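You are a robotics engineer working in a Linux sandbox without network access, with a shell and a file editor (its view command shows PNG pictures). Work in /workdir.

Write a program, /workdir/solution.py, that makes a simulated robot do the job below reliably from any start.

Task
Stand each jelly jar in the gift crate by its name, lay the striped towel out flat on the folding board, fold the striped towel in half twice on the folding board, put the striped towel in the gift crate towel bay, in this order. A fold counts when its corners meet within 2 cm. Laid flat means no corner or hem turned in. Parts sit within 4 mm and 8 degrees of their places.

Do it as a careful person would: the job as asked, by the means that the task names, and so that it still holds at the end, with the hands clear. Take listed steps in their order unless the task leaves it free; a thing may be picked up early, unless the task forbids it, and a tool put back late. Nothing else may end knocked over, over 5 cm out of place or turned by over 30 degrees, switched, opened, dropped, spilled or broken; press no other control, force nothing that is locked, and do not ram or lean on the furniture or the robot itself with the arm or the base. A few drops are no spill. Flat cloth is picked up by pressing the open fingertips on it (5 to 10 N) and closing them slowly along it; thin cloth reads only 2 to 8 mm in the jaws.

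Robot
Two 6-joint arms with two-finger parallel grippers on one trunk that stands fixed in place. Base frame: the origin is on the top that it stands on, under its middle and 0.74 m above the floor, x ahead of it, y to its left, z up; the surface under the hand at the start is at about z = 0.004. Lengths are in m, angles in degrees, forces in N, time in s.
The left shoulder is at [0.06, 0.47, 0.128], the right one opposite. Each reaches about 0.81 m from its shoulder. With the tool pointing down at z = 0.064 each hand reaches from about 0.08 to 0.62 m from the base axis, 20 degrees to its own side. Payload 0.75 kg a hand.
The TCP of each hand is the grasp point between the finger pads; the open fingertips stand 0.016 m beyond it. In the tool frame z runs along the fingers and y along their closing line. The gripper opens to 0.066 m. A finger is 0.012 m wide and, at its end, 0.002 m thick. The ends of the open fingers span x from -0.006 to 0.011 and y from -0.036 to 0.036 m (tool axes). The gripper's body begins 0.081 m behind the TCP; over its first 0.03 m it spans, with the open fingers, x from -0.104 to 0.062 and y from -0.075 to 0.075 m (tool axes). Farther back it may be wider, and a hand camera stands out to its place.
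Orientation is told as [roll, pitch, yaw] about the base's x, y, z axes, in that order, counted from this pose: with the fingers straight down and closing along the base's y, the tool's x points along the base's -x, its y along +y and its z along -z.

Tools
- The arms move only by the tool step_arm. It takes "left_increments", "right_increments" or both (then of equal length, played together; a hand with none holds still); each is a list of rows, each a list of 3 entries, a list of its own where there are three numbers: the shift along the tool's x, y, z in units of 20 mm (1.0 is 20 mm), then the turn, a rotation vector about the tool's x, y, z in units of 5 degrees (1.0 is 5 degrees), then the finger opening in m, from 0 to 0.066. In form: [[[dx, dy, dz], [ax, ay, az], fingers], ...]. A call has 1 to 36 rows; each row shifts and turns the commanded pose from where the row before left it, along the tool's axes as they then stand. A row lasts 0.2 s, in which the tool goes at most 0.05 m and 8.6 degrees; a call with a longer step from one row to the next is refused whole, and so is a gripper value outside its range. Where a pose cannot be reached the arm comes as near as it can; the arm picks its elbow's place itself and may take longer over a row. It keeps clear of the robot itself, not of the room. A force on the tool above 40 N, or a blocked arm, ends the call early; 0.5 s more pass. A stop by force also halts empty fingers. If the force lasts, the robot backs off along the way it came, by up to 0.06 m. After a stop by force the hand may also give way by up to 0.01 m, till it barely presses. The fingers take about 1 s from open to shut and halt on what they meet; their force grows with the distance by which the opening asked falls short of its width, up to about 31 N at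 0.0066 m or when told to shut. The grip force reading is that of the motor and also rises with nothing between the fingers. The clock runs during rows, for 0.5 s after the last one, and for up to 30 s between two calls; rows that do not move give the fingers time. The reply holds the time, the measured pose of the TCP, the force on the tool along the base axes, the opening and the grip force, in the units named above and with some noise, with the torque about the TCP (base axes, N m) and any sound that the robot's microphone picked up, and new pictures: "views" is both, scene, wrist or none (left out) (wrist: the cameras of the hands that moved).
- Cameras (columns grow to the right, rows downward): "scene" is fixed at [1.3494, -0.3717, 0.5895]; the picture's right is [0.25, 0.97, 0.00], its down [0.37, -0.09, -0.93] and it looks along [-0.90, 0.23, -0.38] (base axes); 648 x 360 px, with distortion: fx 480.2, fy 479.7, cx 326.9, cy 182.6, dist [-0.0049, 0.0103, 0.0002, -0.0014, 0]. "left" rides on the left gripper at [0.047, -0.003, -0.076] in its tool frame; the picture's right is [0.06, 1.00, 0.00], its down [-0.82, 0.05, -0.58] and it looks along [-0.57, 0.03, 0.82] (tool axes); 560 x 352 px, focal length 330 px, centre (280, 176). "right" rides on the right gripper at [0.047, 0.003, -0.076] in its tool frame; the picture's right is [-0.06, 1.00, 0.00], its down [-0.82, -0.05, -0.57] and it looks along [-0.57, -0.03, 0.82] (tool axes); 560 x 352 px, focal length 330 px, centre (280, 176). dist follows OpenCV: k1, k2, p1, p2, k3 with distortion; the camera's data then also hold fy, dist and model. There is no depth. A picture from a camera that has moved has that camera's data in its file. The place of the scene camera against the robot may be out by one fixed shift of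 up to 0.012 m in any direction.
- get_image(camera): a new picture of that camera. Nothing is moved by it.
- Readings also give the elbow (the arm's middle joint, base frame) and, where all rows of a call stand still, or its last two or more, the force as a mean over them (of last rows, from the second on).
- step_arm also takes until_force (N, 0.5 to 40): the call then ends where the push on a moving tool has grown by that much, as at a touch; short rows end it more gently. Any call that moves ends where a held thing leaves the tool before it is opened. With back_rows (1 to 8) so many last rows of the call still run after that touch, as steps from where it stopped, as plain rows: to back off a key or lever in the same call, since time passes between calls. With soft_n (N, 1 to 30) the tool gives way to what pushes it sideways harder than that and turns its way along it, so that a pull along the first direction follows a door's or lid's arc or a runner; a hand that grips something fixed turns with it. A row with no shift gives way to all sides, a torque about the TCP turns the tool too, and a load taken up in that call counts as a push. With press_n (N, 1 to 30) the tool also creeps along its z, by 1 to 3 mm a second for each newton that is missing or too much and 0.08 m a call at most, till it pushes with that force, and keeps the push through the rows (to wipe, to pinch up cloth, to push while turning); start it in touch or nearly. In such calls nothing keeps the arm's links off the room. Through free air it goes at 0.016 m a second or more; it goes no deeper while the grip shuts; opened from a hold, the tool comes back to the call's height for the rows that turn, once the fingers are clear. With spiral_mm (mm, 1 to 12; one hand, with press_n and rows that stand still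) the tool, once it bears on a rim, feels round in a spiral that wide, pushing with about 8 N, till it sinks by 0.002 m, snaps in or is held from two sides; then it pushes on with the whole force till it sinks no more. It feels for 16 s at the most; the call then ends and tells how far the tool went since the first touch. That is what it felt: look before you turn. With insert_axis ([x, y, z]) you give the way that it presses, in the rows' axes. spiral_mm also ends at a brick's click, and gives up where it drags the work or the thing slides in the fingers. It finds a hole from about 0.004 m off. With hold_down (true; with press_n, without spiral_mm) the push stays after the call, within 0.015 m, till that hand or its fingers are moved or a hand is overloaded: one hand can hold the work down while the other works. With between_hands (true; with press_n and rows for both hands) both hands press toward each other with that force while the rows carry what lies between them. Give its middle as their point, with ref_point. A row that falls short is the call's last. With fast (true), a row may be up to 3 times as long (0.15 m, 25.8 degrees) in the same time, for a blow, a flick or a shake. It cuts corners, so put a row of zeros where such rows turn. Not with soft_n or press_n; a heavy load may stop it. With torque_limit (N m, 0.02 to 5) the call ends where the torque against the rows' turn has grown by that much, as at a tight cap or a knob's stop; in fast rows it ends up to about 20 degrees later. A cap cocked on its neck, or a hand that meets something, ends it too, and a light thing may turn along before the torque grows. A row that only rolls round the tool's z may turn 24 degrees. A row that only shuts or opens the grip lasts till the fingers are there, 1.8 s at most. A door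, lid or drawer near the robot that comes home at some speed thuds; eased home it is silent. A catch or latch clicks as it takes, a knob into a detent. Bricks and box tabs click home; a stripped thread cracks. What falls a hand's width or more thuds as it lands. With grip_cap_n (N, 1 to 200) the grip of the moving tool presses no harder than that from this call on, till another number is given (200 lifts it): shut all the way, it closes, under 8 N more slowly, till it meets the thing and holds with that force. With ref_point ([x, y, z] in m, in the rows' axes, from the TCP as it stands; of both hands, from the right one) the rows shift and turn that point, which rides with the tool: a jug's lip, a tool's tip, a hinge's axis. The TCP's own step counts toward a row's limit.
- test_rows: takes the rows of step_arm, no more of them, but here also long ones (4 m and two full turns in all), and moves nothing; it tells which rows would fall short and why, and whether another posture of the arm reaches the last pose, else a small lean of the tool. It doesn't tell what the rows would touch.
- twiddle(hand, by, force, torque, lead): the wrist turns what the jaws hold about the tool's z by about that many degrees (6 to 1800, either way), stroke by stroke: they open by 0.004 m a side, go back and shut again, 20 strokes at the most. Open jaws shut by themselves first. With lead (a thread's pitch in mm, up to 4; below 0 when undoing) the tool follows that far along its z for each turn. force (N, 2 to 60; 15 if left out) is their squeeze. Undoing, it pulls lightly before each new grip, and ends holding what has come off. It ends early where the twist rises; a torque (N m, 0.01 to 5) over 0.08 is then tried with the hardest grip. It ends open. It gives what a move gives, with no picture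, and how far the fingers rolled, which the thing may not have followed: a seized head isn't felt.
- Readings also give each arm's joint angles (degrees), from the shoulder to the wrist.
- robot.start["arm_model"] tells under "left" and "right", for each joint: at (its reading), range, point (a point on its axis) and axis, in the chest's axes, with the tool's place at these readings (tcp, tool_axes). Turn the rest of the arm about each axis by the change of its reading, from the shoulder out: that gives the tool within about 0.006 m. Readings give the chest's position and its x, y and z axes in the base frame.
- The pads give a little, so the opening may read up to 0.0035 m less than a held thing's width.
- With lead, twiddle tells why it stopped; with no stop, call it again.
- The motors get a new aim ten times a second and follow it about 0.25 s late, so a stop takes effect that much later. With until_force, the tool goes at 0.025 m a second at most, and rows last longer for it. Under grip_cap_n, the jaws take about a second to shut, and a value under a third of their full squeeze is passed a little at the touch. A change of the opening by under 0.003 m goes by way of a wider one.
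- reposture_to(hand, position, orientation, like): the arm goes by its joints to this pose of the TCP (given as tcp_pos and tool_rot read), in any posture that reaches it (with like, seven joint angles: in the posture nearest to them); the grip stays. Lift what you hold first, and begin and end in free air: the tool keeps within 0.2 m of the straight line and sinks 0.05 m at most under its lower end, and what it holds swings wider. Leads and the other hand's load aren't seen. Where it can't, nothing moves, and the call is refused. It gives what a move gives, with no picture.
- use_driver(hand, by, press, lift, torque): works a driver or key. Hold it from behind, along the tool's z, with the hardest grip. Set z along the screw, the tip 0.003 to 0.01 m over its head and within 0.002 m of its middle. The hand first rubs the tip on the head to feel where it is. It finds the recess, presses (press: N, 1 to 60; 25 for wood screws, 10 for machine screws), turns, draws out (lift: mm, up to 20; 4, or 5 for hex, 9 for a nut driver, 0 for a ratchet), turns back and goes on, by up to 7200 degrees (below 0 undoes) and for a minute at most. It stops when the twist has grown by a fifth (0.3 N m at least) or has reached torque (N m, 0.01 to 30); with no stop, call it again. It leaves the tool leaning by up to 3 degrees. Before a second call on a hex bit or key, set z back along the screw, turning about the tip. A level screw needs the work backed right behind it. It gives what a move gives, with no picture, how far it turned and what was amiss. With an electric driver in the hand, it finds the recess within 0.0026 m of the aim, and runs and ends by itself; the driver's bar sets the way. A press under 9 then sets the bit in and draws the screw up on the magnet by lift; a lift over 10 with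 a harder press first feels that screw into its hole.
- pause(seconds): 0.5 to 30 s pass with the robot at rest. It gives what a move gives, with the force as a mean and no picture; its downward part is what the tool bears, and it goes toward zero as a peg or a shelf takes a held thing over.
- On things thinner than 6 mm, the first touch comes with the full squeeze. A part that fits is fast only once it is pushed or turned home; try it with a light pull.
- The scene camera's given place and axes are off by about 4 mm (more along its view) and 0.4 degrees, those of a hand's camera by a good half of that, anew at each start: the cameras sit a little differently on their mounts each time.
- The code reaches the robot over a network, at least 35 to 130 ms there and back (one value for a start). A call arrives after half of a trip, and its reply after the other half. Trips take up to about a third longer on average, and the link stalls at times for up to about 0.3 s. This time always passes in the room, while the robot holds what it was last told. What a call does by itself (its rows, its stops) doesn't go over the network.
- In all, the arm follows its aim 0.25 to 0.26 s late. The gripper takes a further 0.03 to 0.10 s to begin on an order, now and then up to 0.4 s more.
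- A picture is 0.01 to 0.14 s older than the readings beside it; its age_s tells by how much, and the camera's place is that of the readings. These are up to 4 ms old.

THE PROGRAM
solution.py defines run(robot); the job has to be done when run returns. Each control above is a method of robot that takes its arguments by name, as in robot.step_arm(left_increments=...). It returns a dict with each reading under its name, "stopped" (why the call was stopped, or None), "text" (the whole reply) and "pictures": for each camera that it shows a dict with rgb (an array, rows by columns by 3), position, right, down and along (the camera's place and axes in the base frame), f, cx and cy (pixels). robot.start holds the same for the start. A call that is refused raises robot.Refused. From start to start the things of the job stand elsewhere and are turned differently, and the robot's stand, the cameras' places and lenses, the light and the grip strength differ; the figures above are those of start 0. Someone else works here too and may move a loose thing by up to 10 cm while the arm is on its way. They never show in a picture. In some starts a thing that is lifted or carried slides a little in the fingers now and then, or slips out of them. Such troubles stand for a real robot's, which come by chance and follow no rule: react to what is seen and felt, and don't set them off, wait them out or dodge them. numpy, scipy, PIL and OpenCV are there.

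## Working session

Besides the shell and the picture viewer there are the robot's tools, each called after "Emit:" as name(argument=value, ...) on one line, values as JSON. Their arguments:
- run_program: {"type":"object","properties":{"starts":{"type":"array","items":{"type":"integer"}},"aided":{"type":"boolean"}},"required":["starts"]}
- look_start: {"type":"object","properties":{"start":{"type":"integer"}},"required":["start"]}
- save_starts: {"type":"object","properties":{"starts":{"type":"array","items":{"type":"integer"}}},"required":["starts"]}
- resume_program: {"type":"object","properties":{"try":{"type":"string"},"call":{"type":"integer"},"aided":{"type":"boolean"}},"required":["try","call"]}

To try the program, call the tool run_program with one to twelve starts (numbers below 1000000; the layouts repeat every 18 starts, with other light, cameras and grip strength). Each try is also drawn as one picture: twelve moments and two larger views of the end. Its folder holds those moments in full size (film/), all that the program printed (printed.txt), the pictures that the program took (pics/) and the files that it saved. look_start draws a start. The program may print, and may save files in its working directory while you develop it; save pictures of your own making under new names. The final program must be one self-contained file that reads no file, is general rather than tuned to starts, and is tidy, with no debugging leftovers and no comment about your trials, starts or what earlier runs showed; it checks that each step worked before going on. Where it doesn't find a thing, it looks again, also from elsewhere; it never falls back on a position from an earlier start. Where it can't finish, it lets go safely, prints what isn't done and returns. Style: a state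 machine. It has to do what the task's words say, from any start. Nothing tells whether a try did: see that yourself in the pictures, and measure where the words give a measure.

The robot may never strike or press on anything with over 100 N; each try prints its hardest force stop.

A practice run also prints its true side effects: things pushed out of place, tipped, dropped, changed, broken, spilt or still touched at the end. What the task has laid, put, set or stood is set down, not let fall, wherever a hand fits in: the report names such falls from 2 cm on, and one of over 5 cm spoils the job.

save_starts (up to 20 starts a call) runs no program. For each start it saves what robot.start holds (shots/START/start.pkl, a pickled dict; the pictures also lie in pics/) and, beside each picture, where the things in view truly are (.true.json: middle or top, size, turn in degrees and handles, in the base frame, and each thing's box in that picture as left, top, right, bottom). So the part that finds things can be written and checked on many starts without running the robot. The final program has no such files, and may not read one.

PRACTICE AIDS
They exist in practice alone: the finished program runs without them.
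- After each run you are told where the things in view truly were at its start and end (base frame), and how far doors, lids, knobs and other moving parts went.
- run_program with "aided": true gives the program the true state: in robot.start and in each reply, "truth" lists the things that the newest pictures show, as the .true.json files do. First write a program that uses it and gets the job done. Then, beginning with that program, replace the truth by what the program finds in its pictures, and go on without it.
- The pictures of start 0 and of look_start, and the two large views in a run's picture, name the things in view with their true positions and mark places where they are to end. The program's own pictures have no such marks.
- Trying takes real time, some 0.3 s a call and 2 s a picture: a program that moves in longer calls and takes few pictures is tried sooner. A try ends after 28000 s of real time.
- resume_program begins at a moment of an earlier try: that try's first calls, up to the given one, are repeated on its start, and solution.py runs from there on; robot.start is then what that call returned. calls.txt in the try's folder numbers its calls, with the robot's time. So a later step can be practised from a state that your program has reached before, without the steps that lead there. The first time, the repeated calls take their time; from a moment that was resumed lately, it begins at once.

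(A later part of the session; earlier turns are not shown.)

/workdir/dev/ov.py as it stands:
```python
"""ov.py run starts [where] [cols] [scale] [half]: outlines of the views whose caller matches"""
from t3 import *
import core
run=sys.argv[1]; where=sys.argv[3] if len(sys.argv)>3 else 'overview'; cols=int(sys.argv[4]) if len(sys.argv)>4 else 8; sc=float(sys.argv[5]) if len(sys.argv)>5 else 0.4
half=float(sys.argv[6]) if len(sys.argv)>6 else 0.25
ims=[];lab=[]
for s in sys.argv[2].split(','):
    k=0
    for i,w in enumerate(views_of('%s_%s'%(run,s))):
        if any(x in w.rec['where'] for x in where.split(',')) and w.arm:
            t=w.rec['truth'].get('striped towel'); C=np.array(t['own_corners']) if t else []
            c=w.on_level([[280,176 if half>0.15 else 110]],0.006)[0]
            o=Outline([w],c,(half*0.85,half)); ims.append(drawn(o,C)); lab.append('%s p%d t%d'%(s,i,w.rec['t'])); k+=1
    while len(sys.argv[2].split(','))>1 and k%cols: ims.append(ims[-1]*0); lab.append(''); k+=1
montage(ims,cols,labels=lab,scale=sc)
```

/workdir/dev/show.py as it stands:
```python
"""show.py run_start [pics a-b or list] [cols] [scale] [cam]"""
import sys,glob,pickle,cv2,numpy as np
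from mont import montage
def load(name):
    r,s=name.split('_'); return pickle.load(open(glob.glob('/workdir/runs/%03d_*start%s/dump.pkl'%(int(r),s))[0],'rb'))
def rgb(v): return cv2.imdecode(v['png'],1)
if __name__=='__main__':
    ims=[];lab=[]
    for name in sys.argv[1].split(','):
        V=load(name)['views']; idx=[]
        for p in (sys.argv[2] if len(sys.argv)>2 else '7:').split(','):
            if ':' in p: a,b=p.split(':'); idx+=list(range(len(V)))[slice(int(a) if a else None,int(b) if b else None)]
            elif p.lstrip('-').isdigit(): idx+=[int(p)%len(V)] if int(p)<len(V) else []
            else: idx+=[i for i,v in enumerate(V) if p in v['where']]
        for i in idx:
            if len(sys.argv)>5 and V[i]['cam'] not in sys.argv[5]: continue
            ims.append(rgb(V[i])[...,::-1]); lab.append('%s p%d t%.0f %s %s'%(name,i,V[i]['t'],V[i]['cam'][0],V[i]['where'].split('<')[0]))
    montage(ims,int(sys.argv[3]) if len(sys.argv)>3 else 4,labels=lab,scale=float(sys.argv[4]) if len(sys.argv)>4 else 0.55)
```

View /workdir/start0/pics/000_scene.png

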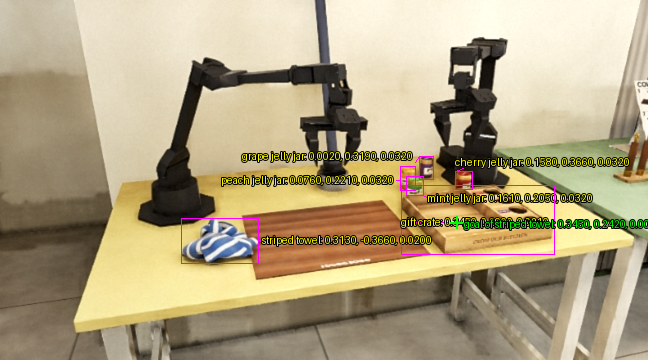

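```bash
cd /workdir/runs; for d in 012_start*; do echo "== $d: $(grep -E '^(HANDLE|HANG|OPEN|APEX)' $d/dbg.txt | awk '{ if($1=="HANDLE") printf " | A%s", $2; else if ($1=="HANG") printf " h%.2f",$2; else if($1=="APEX") printf " apex"; else printf " OPEN"}')"; done; cat ../dev/hv.py ../dev/zv.py ../dev/gs.py; cd ../dev; python ov.py 12 0,1,2,3,4,5 'overview<towel,overview<open_diag' 9 0.3
```

```text
== 012_start0:  | A0.2 h0.37 apex | A0.61 | A0.63 h0.25 | A0.36 h0.28 | A0.39 h0.29 | A0.42 h0.34 | A0.43 h0.21
== 012_start1:  | A0.26 h0.31 | A0.42 h0.00 | A0.42 h0.33 | A0.38 h0.31 | A0.45 h0.30 | A0.36 h0.00 | A0.37 h0.00 | A0.37 h0.35
== 012_start10:  | A0.24 h0.38 apex | A0.36 h0.42 apex | A0.64 h0.40 | A0.24 h0.34 | A0.39 h0.23
== 012_start14:  | A0.25 h0.36 | A0.45 h0.26 | A0.49 h0.36 | A0.45 h0.43 apex | A0.61 | A0.63 | A0.85 OPEN
== 012_start16:  | A0.21 h0.22 | A0.31 h0.29 | A0.39 h0.34 | A0.36 h0.00 | A0.36 h0.37 apex | A0.85 OPEN | A0.85 OPEN
== 012_start2:  | A0.28 h0.37 apex | A0.8 | A0.79 | A0.86 OPEN | A0.84 | A0.88 OPEN | A0.9 OPEN
== 012_start3:  | A0.25 h0.28 | A0.4 h0.38 apex | A0.67 | A0.7 | A0.86 OPEN | A0.84 h0.37 apex
== 012_start4:  | A0.22 h0.33 | A0.33 h0.31 | A0.37 h0.35 | A0.49 h0.36 | A0.5 h0.38 apex | A0.81
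== 012_start5:  | A0.2 h0.38 apex apex | A0.37 h0.37 | A0.44 h0.34 | A0.36 h0.42 apex | A0.86 OPEN | A0.81
== 012_start6:  | A0.2 h0.39 apex | A0.84 | A0.67 h0.34 | A0.54 h0.00 | A0.53 h0.37 apex | A0.75
== 012_start7:  | A0.21 h0.20 | A0.3 h0.00 | A0.31 h0.38 apex | A0.53 h0.00 | A0.53 h0.00 | A0.54 h0.00 | A0.53 h0.37 apex
== 012_start9:  | A0.22 h0.25 | A0.35 h0.44 apex | A0.81 | A0.86 OPEN h0.33 | A0.33 h0.00 | A0.34 h0.38 apex
"""hv.py run starts where cols: crops of the scene picture round the hanging towel, with true corners"""
from t3 import *
ims=[];lab=[]
for s in sys.argv[2].split(','):
    for i,w in enumerate(views_of('%s_%s'%(sys.argv[1],s))):
        hands=[p[0] for p in w.rec['poses'].values() if p[2]<0.02]
        if not w.arm and hands and min(h[2] for h in hands)>0.15 and any(x in w.rec['where'] for x in sys.argv[3].split(',')):
            h=Hanging(w,hands); m=np.mean(hands,axis=0); g=Grid((m[1],m[2]/2+0.02),(0.11 if len(hands)==1 else 0.24,m[2]/2+0.02),0.002)
            im=np.uint8(w.colours(w.project(np.insert(g.points(),0,m[0],axis=-1))))[...,::-1].copy()
            t=w.rec['truth'].get('striped towel'); C=np.array(t['own_corners']); tl=m[2]-C[:,2].min()
            for c in C:
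                q=w.at+(c-w.at)*(m[0]-w.at[0])/(c[0]-w.at[0]); cv2.circle(im,tuple(int(x) for x in g.index(q[1:])[::-1]),3,(0,0,255),1)
            ims.append(np.ascontiguousarray(im.transpose(1,0,2)[::-1])); lab.append('%s p%d %.0f/%.0f %.0f'%(s,i,h.length*1e3,tl*1e3,1e3*length(C-hands[0]).min() if len(hands)==1 else h.stripes))
montage(ims[:48],int(sys.argv[4]),labels=lab,scale=float(sys.argv[5]))
"""zv.py run s:p,s:p cols cell half: rectified overviews with true corners"""
from t3 import *
ims=[];lab=[]; cell=float(sys.argv[4]); cache={}
for sp in sys.argv[2].split(','):
    s,p=sp.split(':'); V=cache.setdefault(s,None) or views_of('%s_%s'%(sys.argv[1],s)); cache[s]=V; w=V[int(p)]
    t=w.rec['truth'].get('striped towel'); C=np.array(t['own_corners']); g=Grid((C.max(0)+C.min(0))/2,eval(sys.argv[5]) if len(sys.argv)>5 else (0.15,0.2),cell)
    im=np.uint8(w.from_above(g,0.006))[...,::-1].copy()
    for c in C:
        q=tuple(int(x) for x in g.index(w.on_level(w.project(c),0.006))[::-1]); cv2.circle(im,q,4,(0,0,255),1); cv2.putText(im,'%.0f'%(c[2]*1e3),q,0,0.45,(0,0,255),1)
    ims.append(im); lab.append('%s open %.2f top %.0f'%(sp,t['lies_open'],1e3*t['top_z']))
montage(ims,int(sys.argv[3]),labels=lab)
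from t3 import *
for s in sys.argv[2].split(','):
    out=[]; V=views_of('%s_%s'%(sys.argv[1],s))
    for i,w in enumerate(V):
        t=w.rec['truth'].get('striped towel'); wh=w.rec['where']
        if not t or w.arm: continue
        C=np.array(t['own_corners']); P=w.rec['poses']
        d=lambda n:'%d:%.0f'%(length(C-P[n][0]).argmin(),1e3*length(C-P[n][0]).min())
        if wh.startswith('hang'): out.append('h'+d('right'))
        if wh.startswith('open_diag'): out.append('DIAG(%s %s)'%(d('left'),d('right')))
        if wh.startswith('lay<lay_flat') and P['left'][0][2]>0.15: out.append('LAY(%s %s)'%(d('left'),d('right')))
    print(s,'cam',V[0].at.round(2),' '.join(out))
```

View /workdir/tmp/m.png

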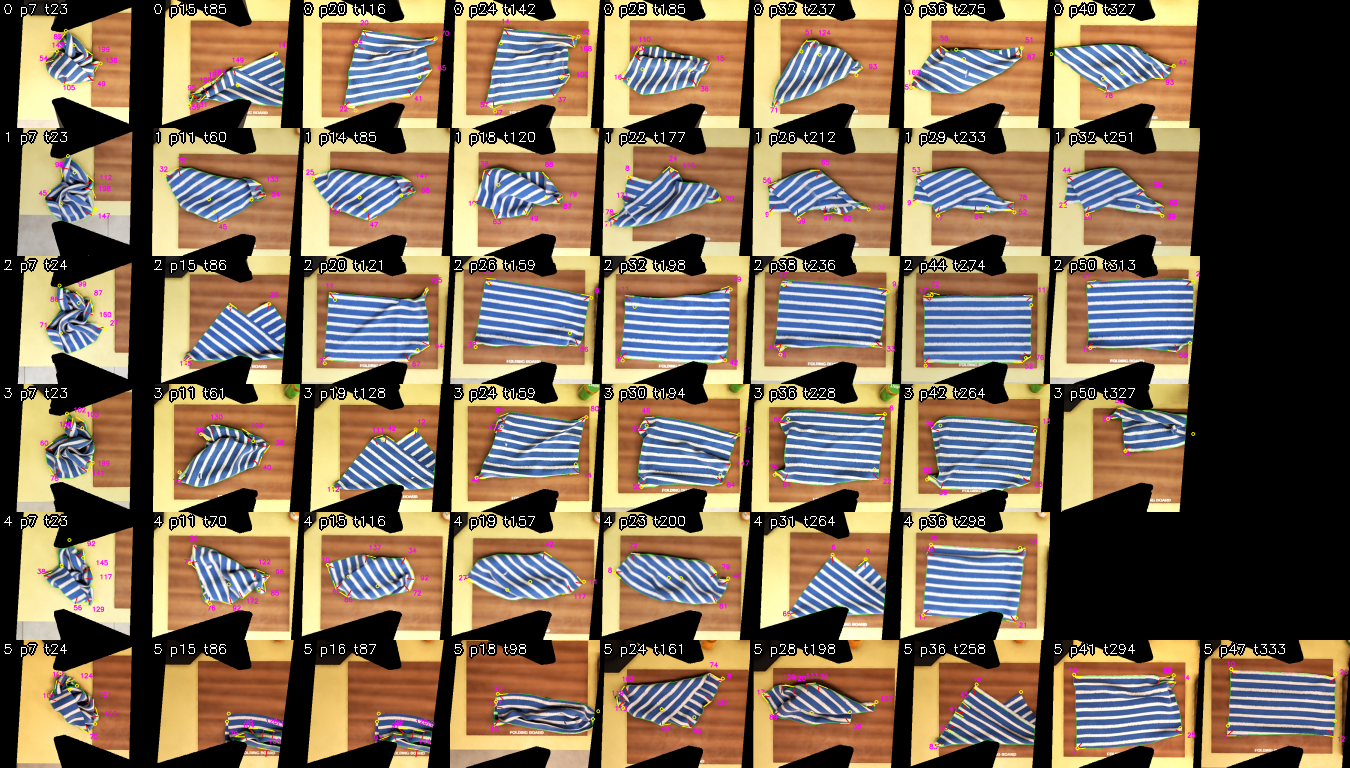

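```bash
cd /workdir/dev; python gs.py 12 0,1,2,3,4,5,6,7,9,10,14,16; python hv.py 12 0,1,3,4,5,7,9,14,16 hang 12 1.0
```

```text
0 cam [ 1.35 -0.37  0.59] h2:38 DIAG(0:38 2:36) LAY(0:38 3:74) h3:43 h1:16 h0:69 h2:32 h3:55
1 cam [ 0.93 -0.47  0.56] h3:38 h3:41 h1:34 h2:37 h2:17
2 cam [ 0.9  -0.76  0.39] h2:38 DIAG(0:44 2:36) LAY(0:44 3:12) LAY(1:50 2:25) LAY(0:20 3:21) LAY(1:27 2:26) LAY(0:22 3:15) LAY(1:29 2:20) LAY(0:28 3:22)
3 cam [ 1.38 -0.12  0.59] h3:33 h2:43 DIAG(0:43 2:43) LAY(0:44 3:40) LAY(1:28 2:21) LAY(0:30 3:20) LAY(1:30 2:38) h0:44 DIAG(2:72 0:42) LAY(3:72 1:18)
4 cam [ 0.87 -0.74  0.37] h3:21 h1:100 h3:36 h1:32 h3:33 DIAG(1:35 3:28) LAY(1:37 2:29) LAY(0:9 3:17)
5 cam [ 0.8  -0.81  0.5 ] h2:49 DIAG(0:39 2:46) h3:32 h1:36 h3:33 DIAG(1:36 3:35) LAY(1:31 2:23) LAY(0:37 3:19) LAY(0:15 3:43)
6 cam [ 1.3  -0.61  0.56] h2:35 DIAG(0:35 2:38) LAY(0:35 3:20) LAY(1:42 2:23) h3:36 h3:30 DIAG(1:34 3:30) LAY(1:33 2:21) LAY(0:21 3:28)
7 cam [ 0.88 -0.68  0.46] h3:42 h1:65 DIAG(3:15 1:65) LAY(3:16 1:66) h3:39 DIAG(1:20 3:27) LAY(1:20 2:14)
9 cam [ 0.5  -0.99  0.35] h3:27 h1:35 DIAG(3:32 1:36) LAY(3:35 0:22) h0:43 h2:50 DIAG(0:29 2:49) LAY(0:26 3:36)
10 cam [ 0.58 -1.31  0.51] h2:15 DIAG(0:47 2:23) LAY(0:48 3:16) h2:34 DIAG(1:32 2:34) LAY(0:36 3:21) h2:40 h3:22 h0:39
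14 cam [ 0.98 -0.38  0.58] h3:36 h1:30 h3:34 h1:31 DIAG(3:71 1:30) LAY(3:73 0:19) LAY(3:57 0:10) LAY(2:26 1:20) LAY(2:47 1:45)
16 cam [ 1.27 -0.64  0.61] h3:24 h0:49 h3:41 h1:39 DIAG(3:28 1:38) LAY(3:28 0:24) LAY(2:27 1:22) LAY(3:22 0:17)
```

View /workdir/tmp/m.png

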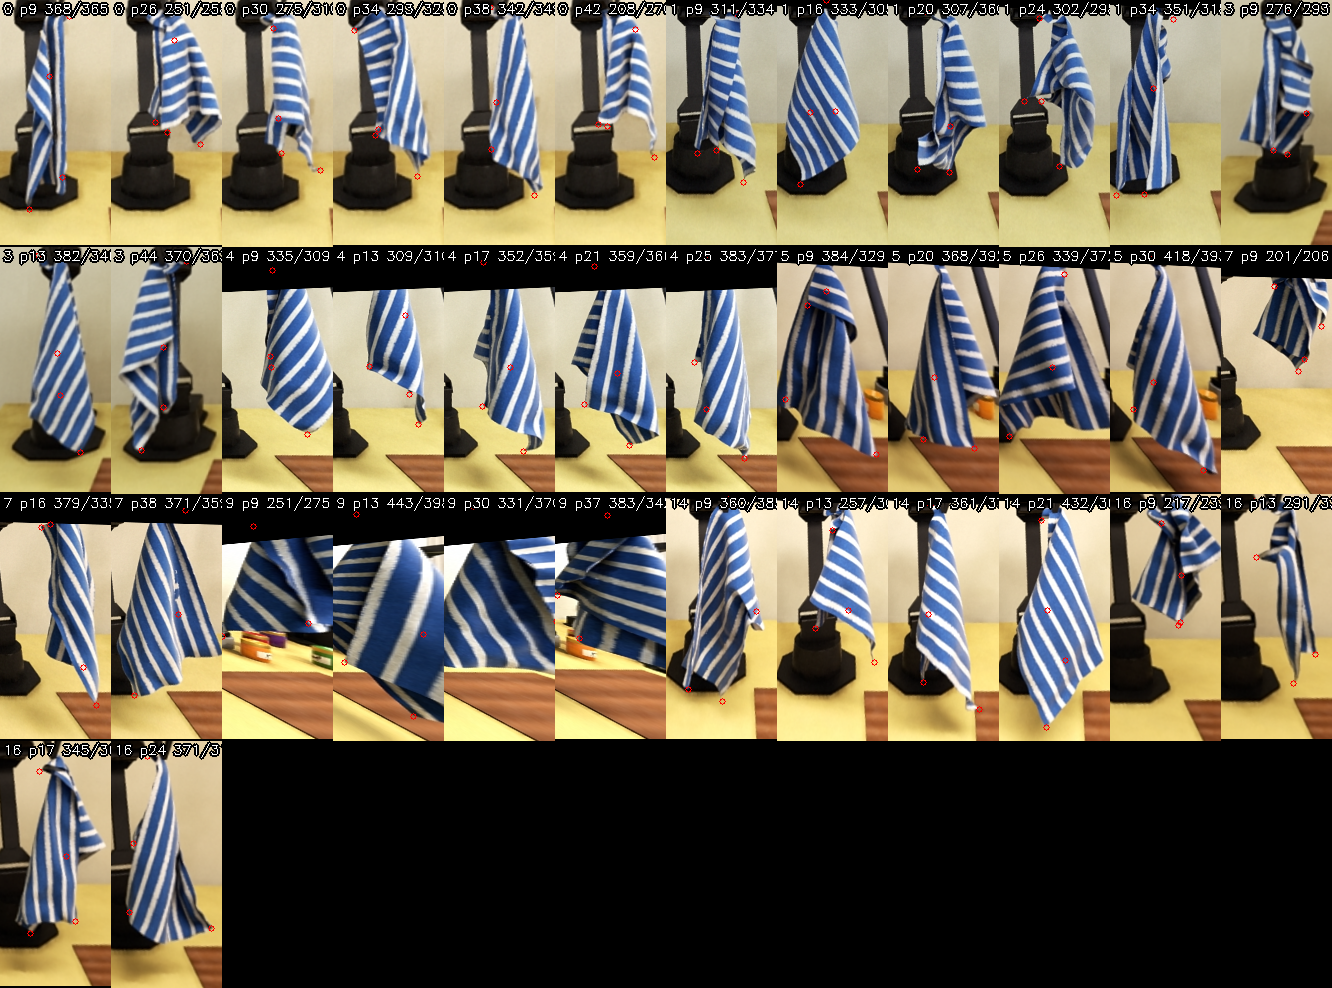

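```bash
cd /workdir/runs; for r in 016 017 018 019; do echo == $r; cut -c1-330 ${r}_start16/printed.txt; done; cat ../dev/fake.py; cat ../dev/t6.py; grep -c . 018_start16/dbg.txt; cd ../dev; python show.py 18_16 '0:' 6 0.4
```

```text
== 016
== 017
back pairs 0-1 0.251 2-3 0.252 | 0-3 0.349 1-2 0.353 open 1.00 top 0.012 [[0.18, -0.292, 0.005], [0.431, -0.3, 0.005], [0.44, 0.053, 0.007], [0.188, 0.057, 0.01]]
[0.2513 0.3529] [0.0038 0.0009 0.0016 0.002 ]
widths 0.0026 0.0019
up pairs 0-1 0.014 2-3 0.083 | 0-3 0.344 1-2 0.348 open 0.17 top 0.138 [[0.301, -0.292, 0.023], [0.315, -0.293, 0.024], [0.36, 0.052, 0.025], [0.277, 0.051, 0.025]]
fold1 pairs 0-1 0.014 2-3 0.011 | 0-3 0.348 1-2 0.351 open 0.46 top 0.038 [[0.327, -0.317, 0.005], [0.341, -0.318, 0.005], [0.355, 0.033, 0.008], [0.345, 0.031, 0.005]]
[0.1174 0.356 ] [0.0036 0.0035 0.0022 0.0046]
width 0.0033
up pairs 0-1 0.005 2-3 0.026 | 0-3 0.013 1-2 0.029 open 0.09 top 0.187 [[0.321, -0.148, 0.005], [0.326, -0.15, 0.005], [0.351, -0.137, 0.013], [0.325, -0.136, 0.008]]
fold2 pairs 0-1 0.015 2-3 0.025 | 0-3 0.009 1-2 0.017 open 0.26 top 0.044 [[0.355, -0.15, 0.005], [0.37, -0.15, 0.005], [0.379, -0.135, 0.005], [0.355, -0.141, 0.006]]
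[0.1226 0.1859] [0.0114 0.0085 0.0022 0.0039]
width 0.0044
up pairs 0-1 0.023 2-3 0.073 | 0-3 0.046 1-2 0.091 open 0.13 top 0.231 [[0.339, -0.116, 0.109], [0.357, -0.108, 0.121], [0.361, -0.058, 0.045], [0.379, -0.093, 0.107]]
stow pairs 0-1 0.039 2-3 0.064 | 0-3 0.079 1-2 0.034 open 0.22 top 0.044 [[0.42, 0.219, 0.007], [0.405, 0.255, 0.007], [0.404, 0.221, 0.007], [0.342, 0.212, 0.018]]
== 018
back pairs 0-1 0.252 2-3 0.253 | 0-3 0.350 1-2 0.354 open 1.00 top 0.012 [[0.178, -0.293, 0.005], [0.43, -0.302, 0.005], [0.44, 0.052, 0.007], [0.187, 0.057, 0.01]]
[0.2515 0.3532] [0.003  0.0015 0.0018 0.0018]
widths 0.0022 0.0026
up pairs 0-1 0.019 2-3 0.026 | 0-3 0.350 1-2 0.351 open 0.11 top 0.144 [[0.418, -0.332, 0.042], [0.435, -0.325, 0.036], [0.446, 0.026, 0.022], [0.425, 0.016, 0.01]]
down pairs 0-1 0.014 2-3 0.019 | 0-3 0.353 1-2 0.356 open 0.47 top 0.025 [[0.352, -0.331, 0.005], [0.362, -0.321, 0.005], [0.379, 0.034, 0.014], [0.391, 0.02, 0.008]]
fold1 pairs 0-1 0.013 2-3 0.018 | 0-3 0.351 1-2 0.353 open 0.50 top 0.028 [[0.355, -0.332, 0.005], [0.364, -0.322, 0.005], [0.381, 0.031, 0.013], [0.392, 0.017, 0.008]]
[0.1269 0.3605] [0.0128 0.0176 0.0112 0.008 ]
width 0.0019
up pairs 0-1 0.185 2-3 0.116 | 0-3 0.114 1-2 0.021 open 0.16 top 0.195 [[0.424, -0.162, 0.005], [0.475, 0.015, 0.019], [0.454, 0.019, 0.019], [0.371, -0.061, 0.005]]
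down pairs 0-1 0.175 2-3 0.105 | 0-3 0.134 1-2 0.021 open 0.28 top 0.064 [[0.421, -0.156, 0.01], [0.41, 0.019, 0.005], [0.407, -0.002, 0.005], [0.323, -0.065, 0.006]]
fold2 pairs 0-1 0.179 2-3 0.106 | 0-3 0.134 1-2 0.024 open 0.28 top 0.069 [[0.421, -0.156, 0.01], [0.411, 0.023, 0.005], [0.408, -0.001, 0.005], [0.323, -0.065, 0.006]]
spread 0.179
[ 0.2362 -0.1561] [0.4102 0.0259]
width 0.0041
up pairs 0-1 0.108 2-3 0.065 | 0-3 0.061 1-2 0.013 open 0.14 top 0.208 [[0.337, -0.153, 0.047], [0.345, -0.045, 0.048], [0.333, -0.042, 0.044], [0.305, -0.101, 0.04]]
down pairs 0-1 0.159 2-3 0.076 | 0-3 0.106 1-2 0.018 open 0.23 top 0.050 [[0.417, 0.106, 0.007], [0.372, 0.258, 0.008], [0.39, 0.261, 0.007], [0.357, 0.193, 0.013]]
stow pairs 0-1 0.174 2-3 0.084 | 0-3 0.109 1-2 0.018 open 0.26 top 0.046 [[0.423, 0.099, 0.007], [0.374, 0.266, 0.008], [0.391, 0.272, 0.007], [0.366, 0.192, 0.012]] spread 0.176
dragged pairs 0-1 0.177 2-3 0.087 | 0-3 0.112 1-2 0.020 open 0.28 top 0.046 [[0.463, 0.1, 0.007], [0.404, 0.267, 0.009], [0.422, 0.276, 0.008], [0.399, 0.192, 0.012]] spread 0.181
== 019
[ 0.319 -0.15 ] 13 8 tilt -0.21 z 4.1 Fz 15.1 Tx -0.13 xy [ 0.3217 -0.1445] w 62.2 | w 8.5 3.0 dy [ 15.  22. -32. -25.] back [ 2. 10. -1.  5.]
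[ 0.287 -0.24 ] 7 8 tilt -0.26 z 4.8 Fz 7.8 Tx 0.05 xy [ 0.2867 -0.2404] w 61.4 | w 9.6 9.2 dy [ 11.  10. -14. -14.] back [  0.   2. -14. -14.]
[ 0.319 -0.06 ] 4 8 tilt 0.04 z 3.8 Fz 6.1 Tx -0.07 xy [ 0.3187 -0.0584] w 61.4 | w 8.1 3.7 dy [  7.   6. -24. -27.] back [ 12.  11. -17. -12.]
[ 0.272 -0.15 ] 7 8 tilt -0.09 z 3.9 Fz 8.4 Tx -0.05 xy [ 0.2724 -0.1487] w 61.4 | w 3.0 3.0 dy [ 9.  8. -2. -1.] back [-12. -14.  18.  18.]
[ 0.319 -0.24 ] 20 8 tilt -0.50 z 4.5 Fz 22.6 Tx -0.53 xy [ 0.3218 -0.2382] w 61.4 | w 3.7 3.0 dy [24. 11. -8. -7.] back [ 5. -1. -8. -7.]
[ 0.319 -0.06 ] 7 20 tilt -0.15 z 3.7 Fz 6.5 Tx -0.10 xy [ 0.3194 -0.06  ] w 61.8 | w 18.1 8.1 dy [  0.  -1. -24. -26.] back [  0.  -1.  -7. -10.]
end pairs 0-1 0.011 2-3 0.012 | 0-3 0.320 1-2 0.316 open 0.46 top 0.031 [[0.349, -0.319, 0.005], [0.352, -0.308, 0.006], [0.367, 0.007, 0.016], [0.374, 0.0, 0.01]]
"""A kinematic stand-in for the robot, to catch coding errors and reach problems before a run."""
import pickle,copy,numpy as np
from scipy.spatial.transform import Rotation
class Refused(Exception): pass
class Fake:
    Refused=Refused
    def __init__(s,core,start=2):
        s.c=core; s.start=pickle.load(open('/workdir/shots/%d/start.pkl'%start,'rb')); s.r=dict(s.start); s.arms={n:core.Arm(n,s.start) for n in('left','right')}
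        s.p={n:[a.reading.at-0.016*a.reading.axes[:,2],a.reading.axes] for n,a in s.arms.items()}; s.t=0; s.verbose=False
    def step_arm(s,left_increments=None,right_increments=None,**k):
        for n,rows in(('left',left_increments),('right',right_increments)):
            if not rows: continue
            assert len(rows)<=36; at,ax=s.p[n]; a=s.arms[n]
            for i,(d,r,o) in enumerate(rows):
                assert np.linalg.norm(d)*0.02<=0.05 and np.linalg.norm(r)*5<=8.6,(n,d,r)
                at=at+ax@np.array(d)*0.02; ax=ax@s.c.spin(np.array(r)*5)
                P=s.c.Pose(at+0.016*ax[:,2],ax); j=a.inverse(P)
                if not((j>a.limits[:,0])&(j<a.limits[:,1])).all() or j[2]<20 or abs(j-s.r.get('_j'+n,j)).max()>25: print('!!',n,'row',i,P.at.round(3),j.round())
                s.r['_j'+n]=j
            s.p[n]=[at,ax]
            s.r[n+'_tcp_pos']=at; s.r[n+'_tool_rot']=Rotation.from_matrix(ax@s.c.FINGERS_DOWN).as_euler('xyz',degrees=True); s.r[n+'_joint angles']=np.insert(j,2,0); s.r[n+'_grip_width']=max(o,getattr(s,'shut',0.002))
            if s.verbose: print(n,len(rows),P.at.round(3),np.round(s.c.yaw_and_lean(ax)[0]),round(s.c.length(s.c.yaw_and_lean(ax)[1])),j.round())
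        s.t+=0.5+0.2*len(left_increments or right_increments); s.r['time']=s.t; s.r['stopped']=None
        return dict(s.r)
    def get_image(s,camera): return dict(s.r,pictures=s.start['pictures'])
import core,sys,types; from core import *; from fake import Fake
core.dbg=dbg=lambda *a:None
src=open('x.py').read().split('\n',1)[1]; exec(src); core.st=st; pairs=spread4=lambda r:''
for c in[(0.31,-0.145),(0.31,-0.195),(0.26,-0.195),(0.31,-0.045)]:
    f=Fake(core); rig=Rig(f); L,R=rig.arms; board=Frame(np.array(c),0.); cloth=Cloth(rig,board); f.verbose='v' in sys.argv
    for a in rig.arms: a.fingers=np.zeros((352,560),bool)
    rig.park(L,R); box=types.SimpleNamespace(along=toward(90),across=toward(0),frame=board,size=TOWEL)
    print(c,mid1(cloth,box),mid2(cloth,box),stow3(cloth,types.SimpleNamespace(points=np.array([[c[0]-0.085,min(c[1]+0.12,-0.03)]])),board.centre+[0.035,0.337]))
98
```

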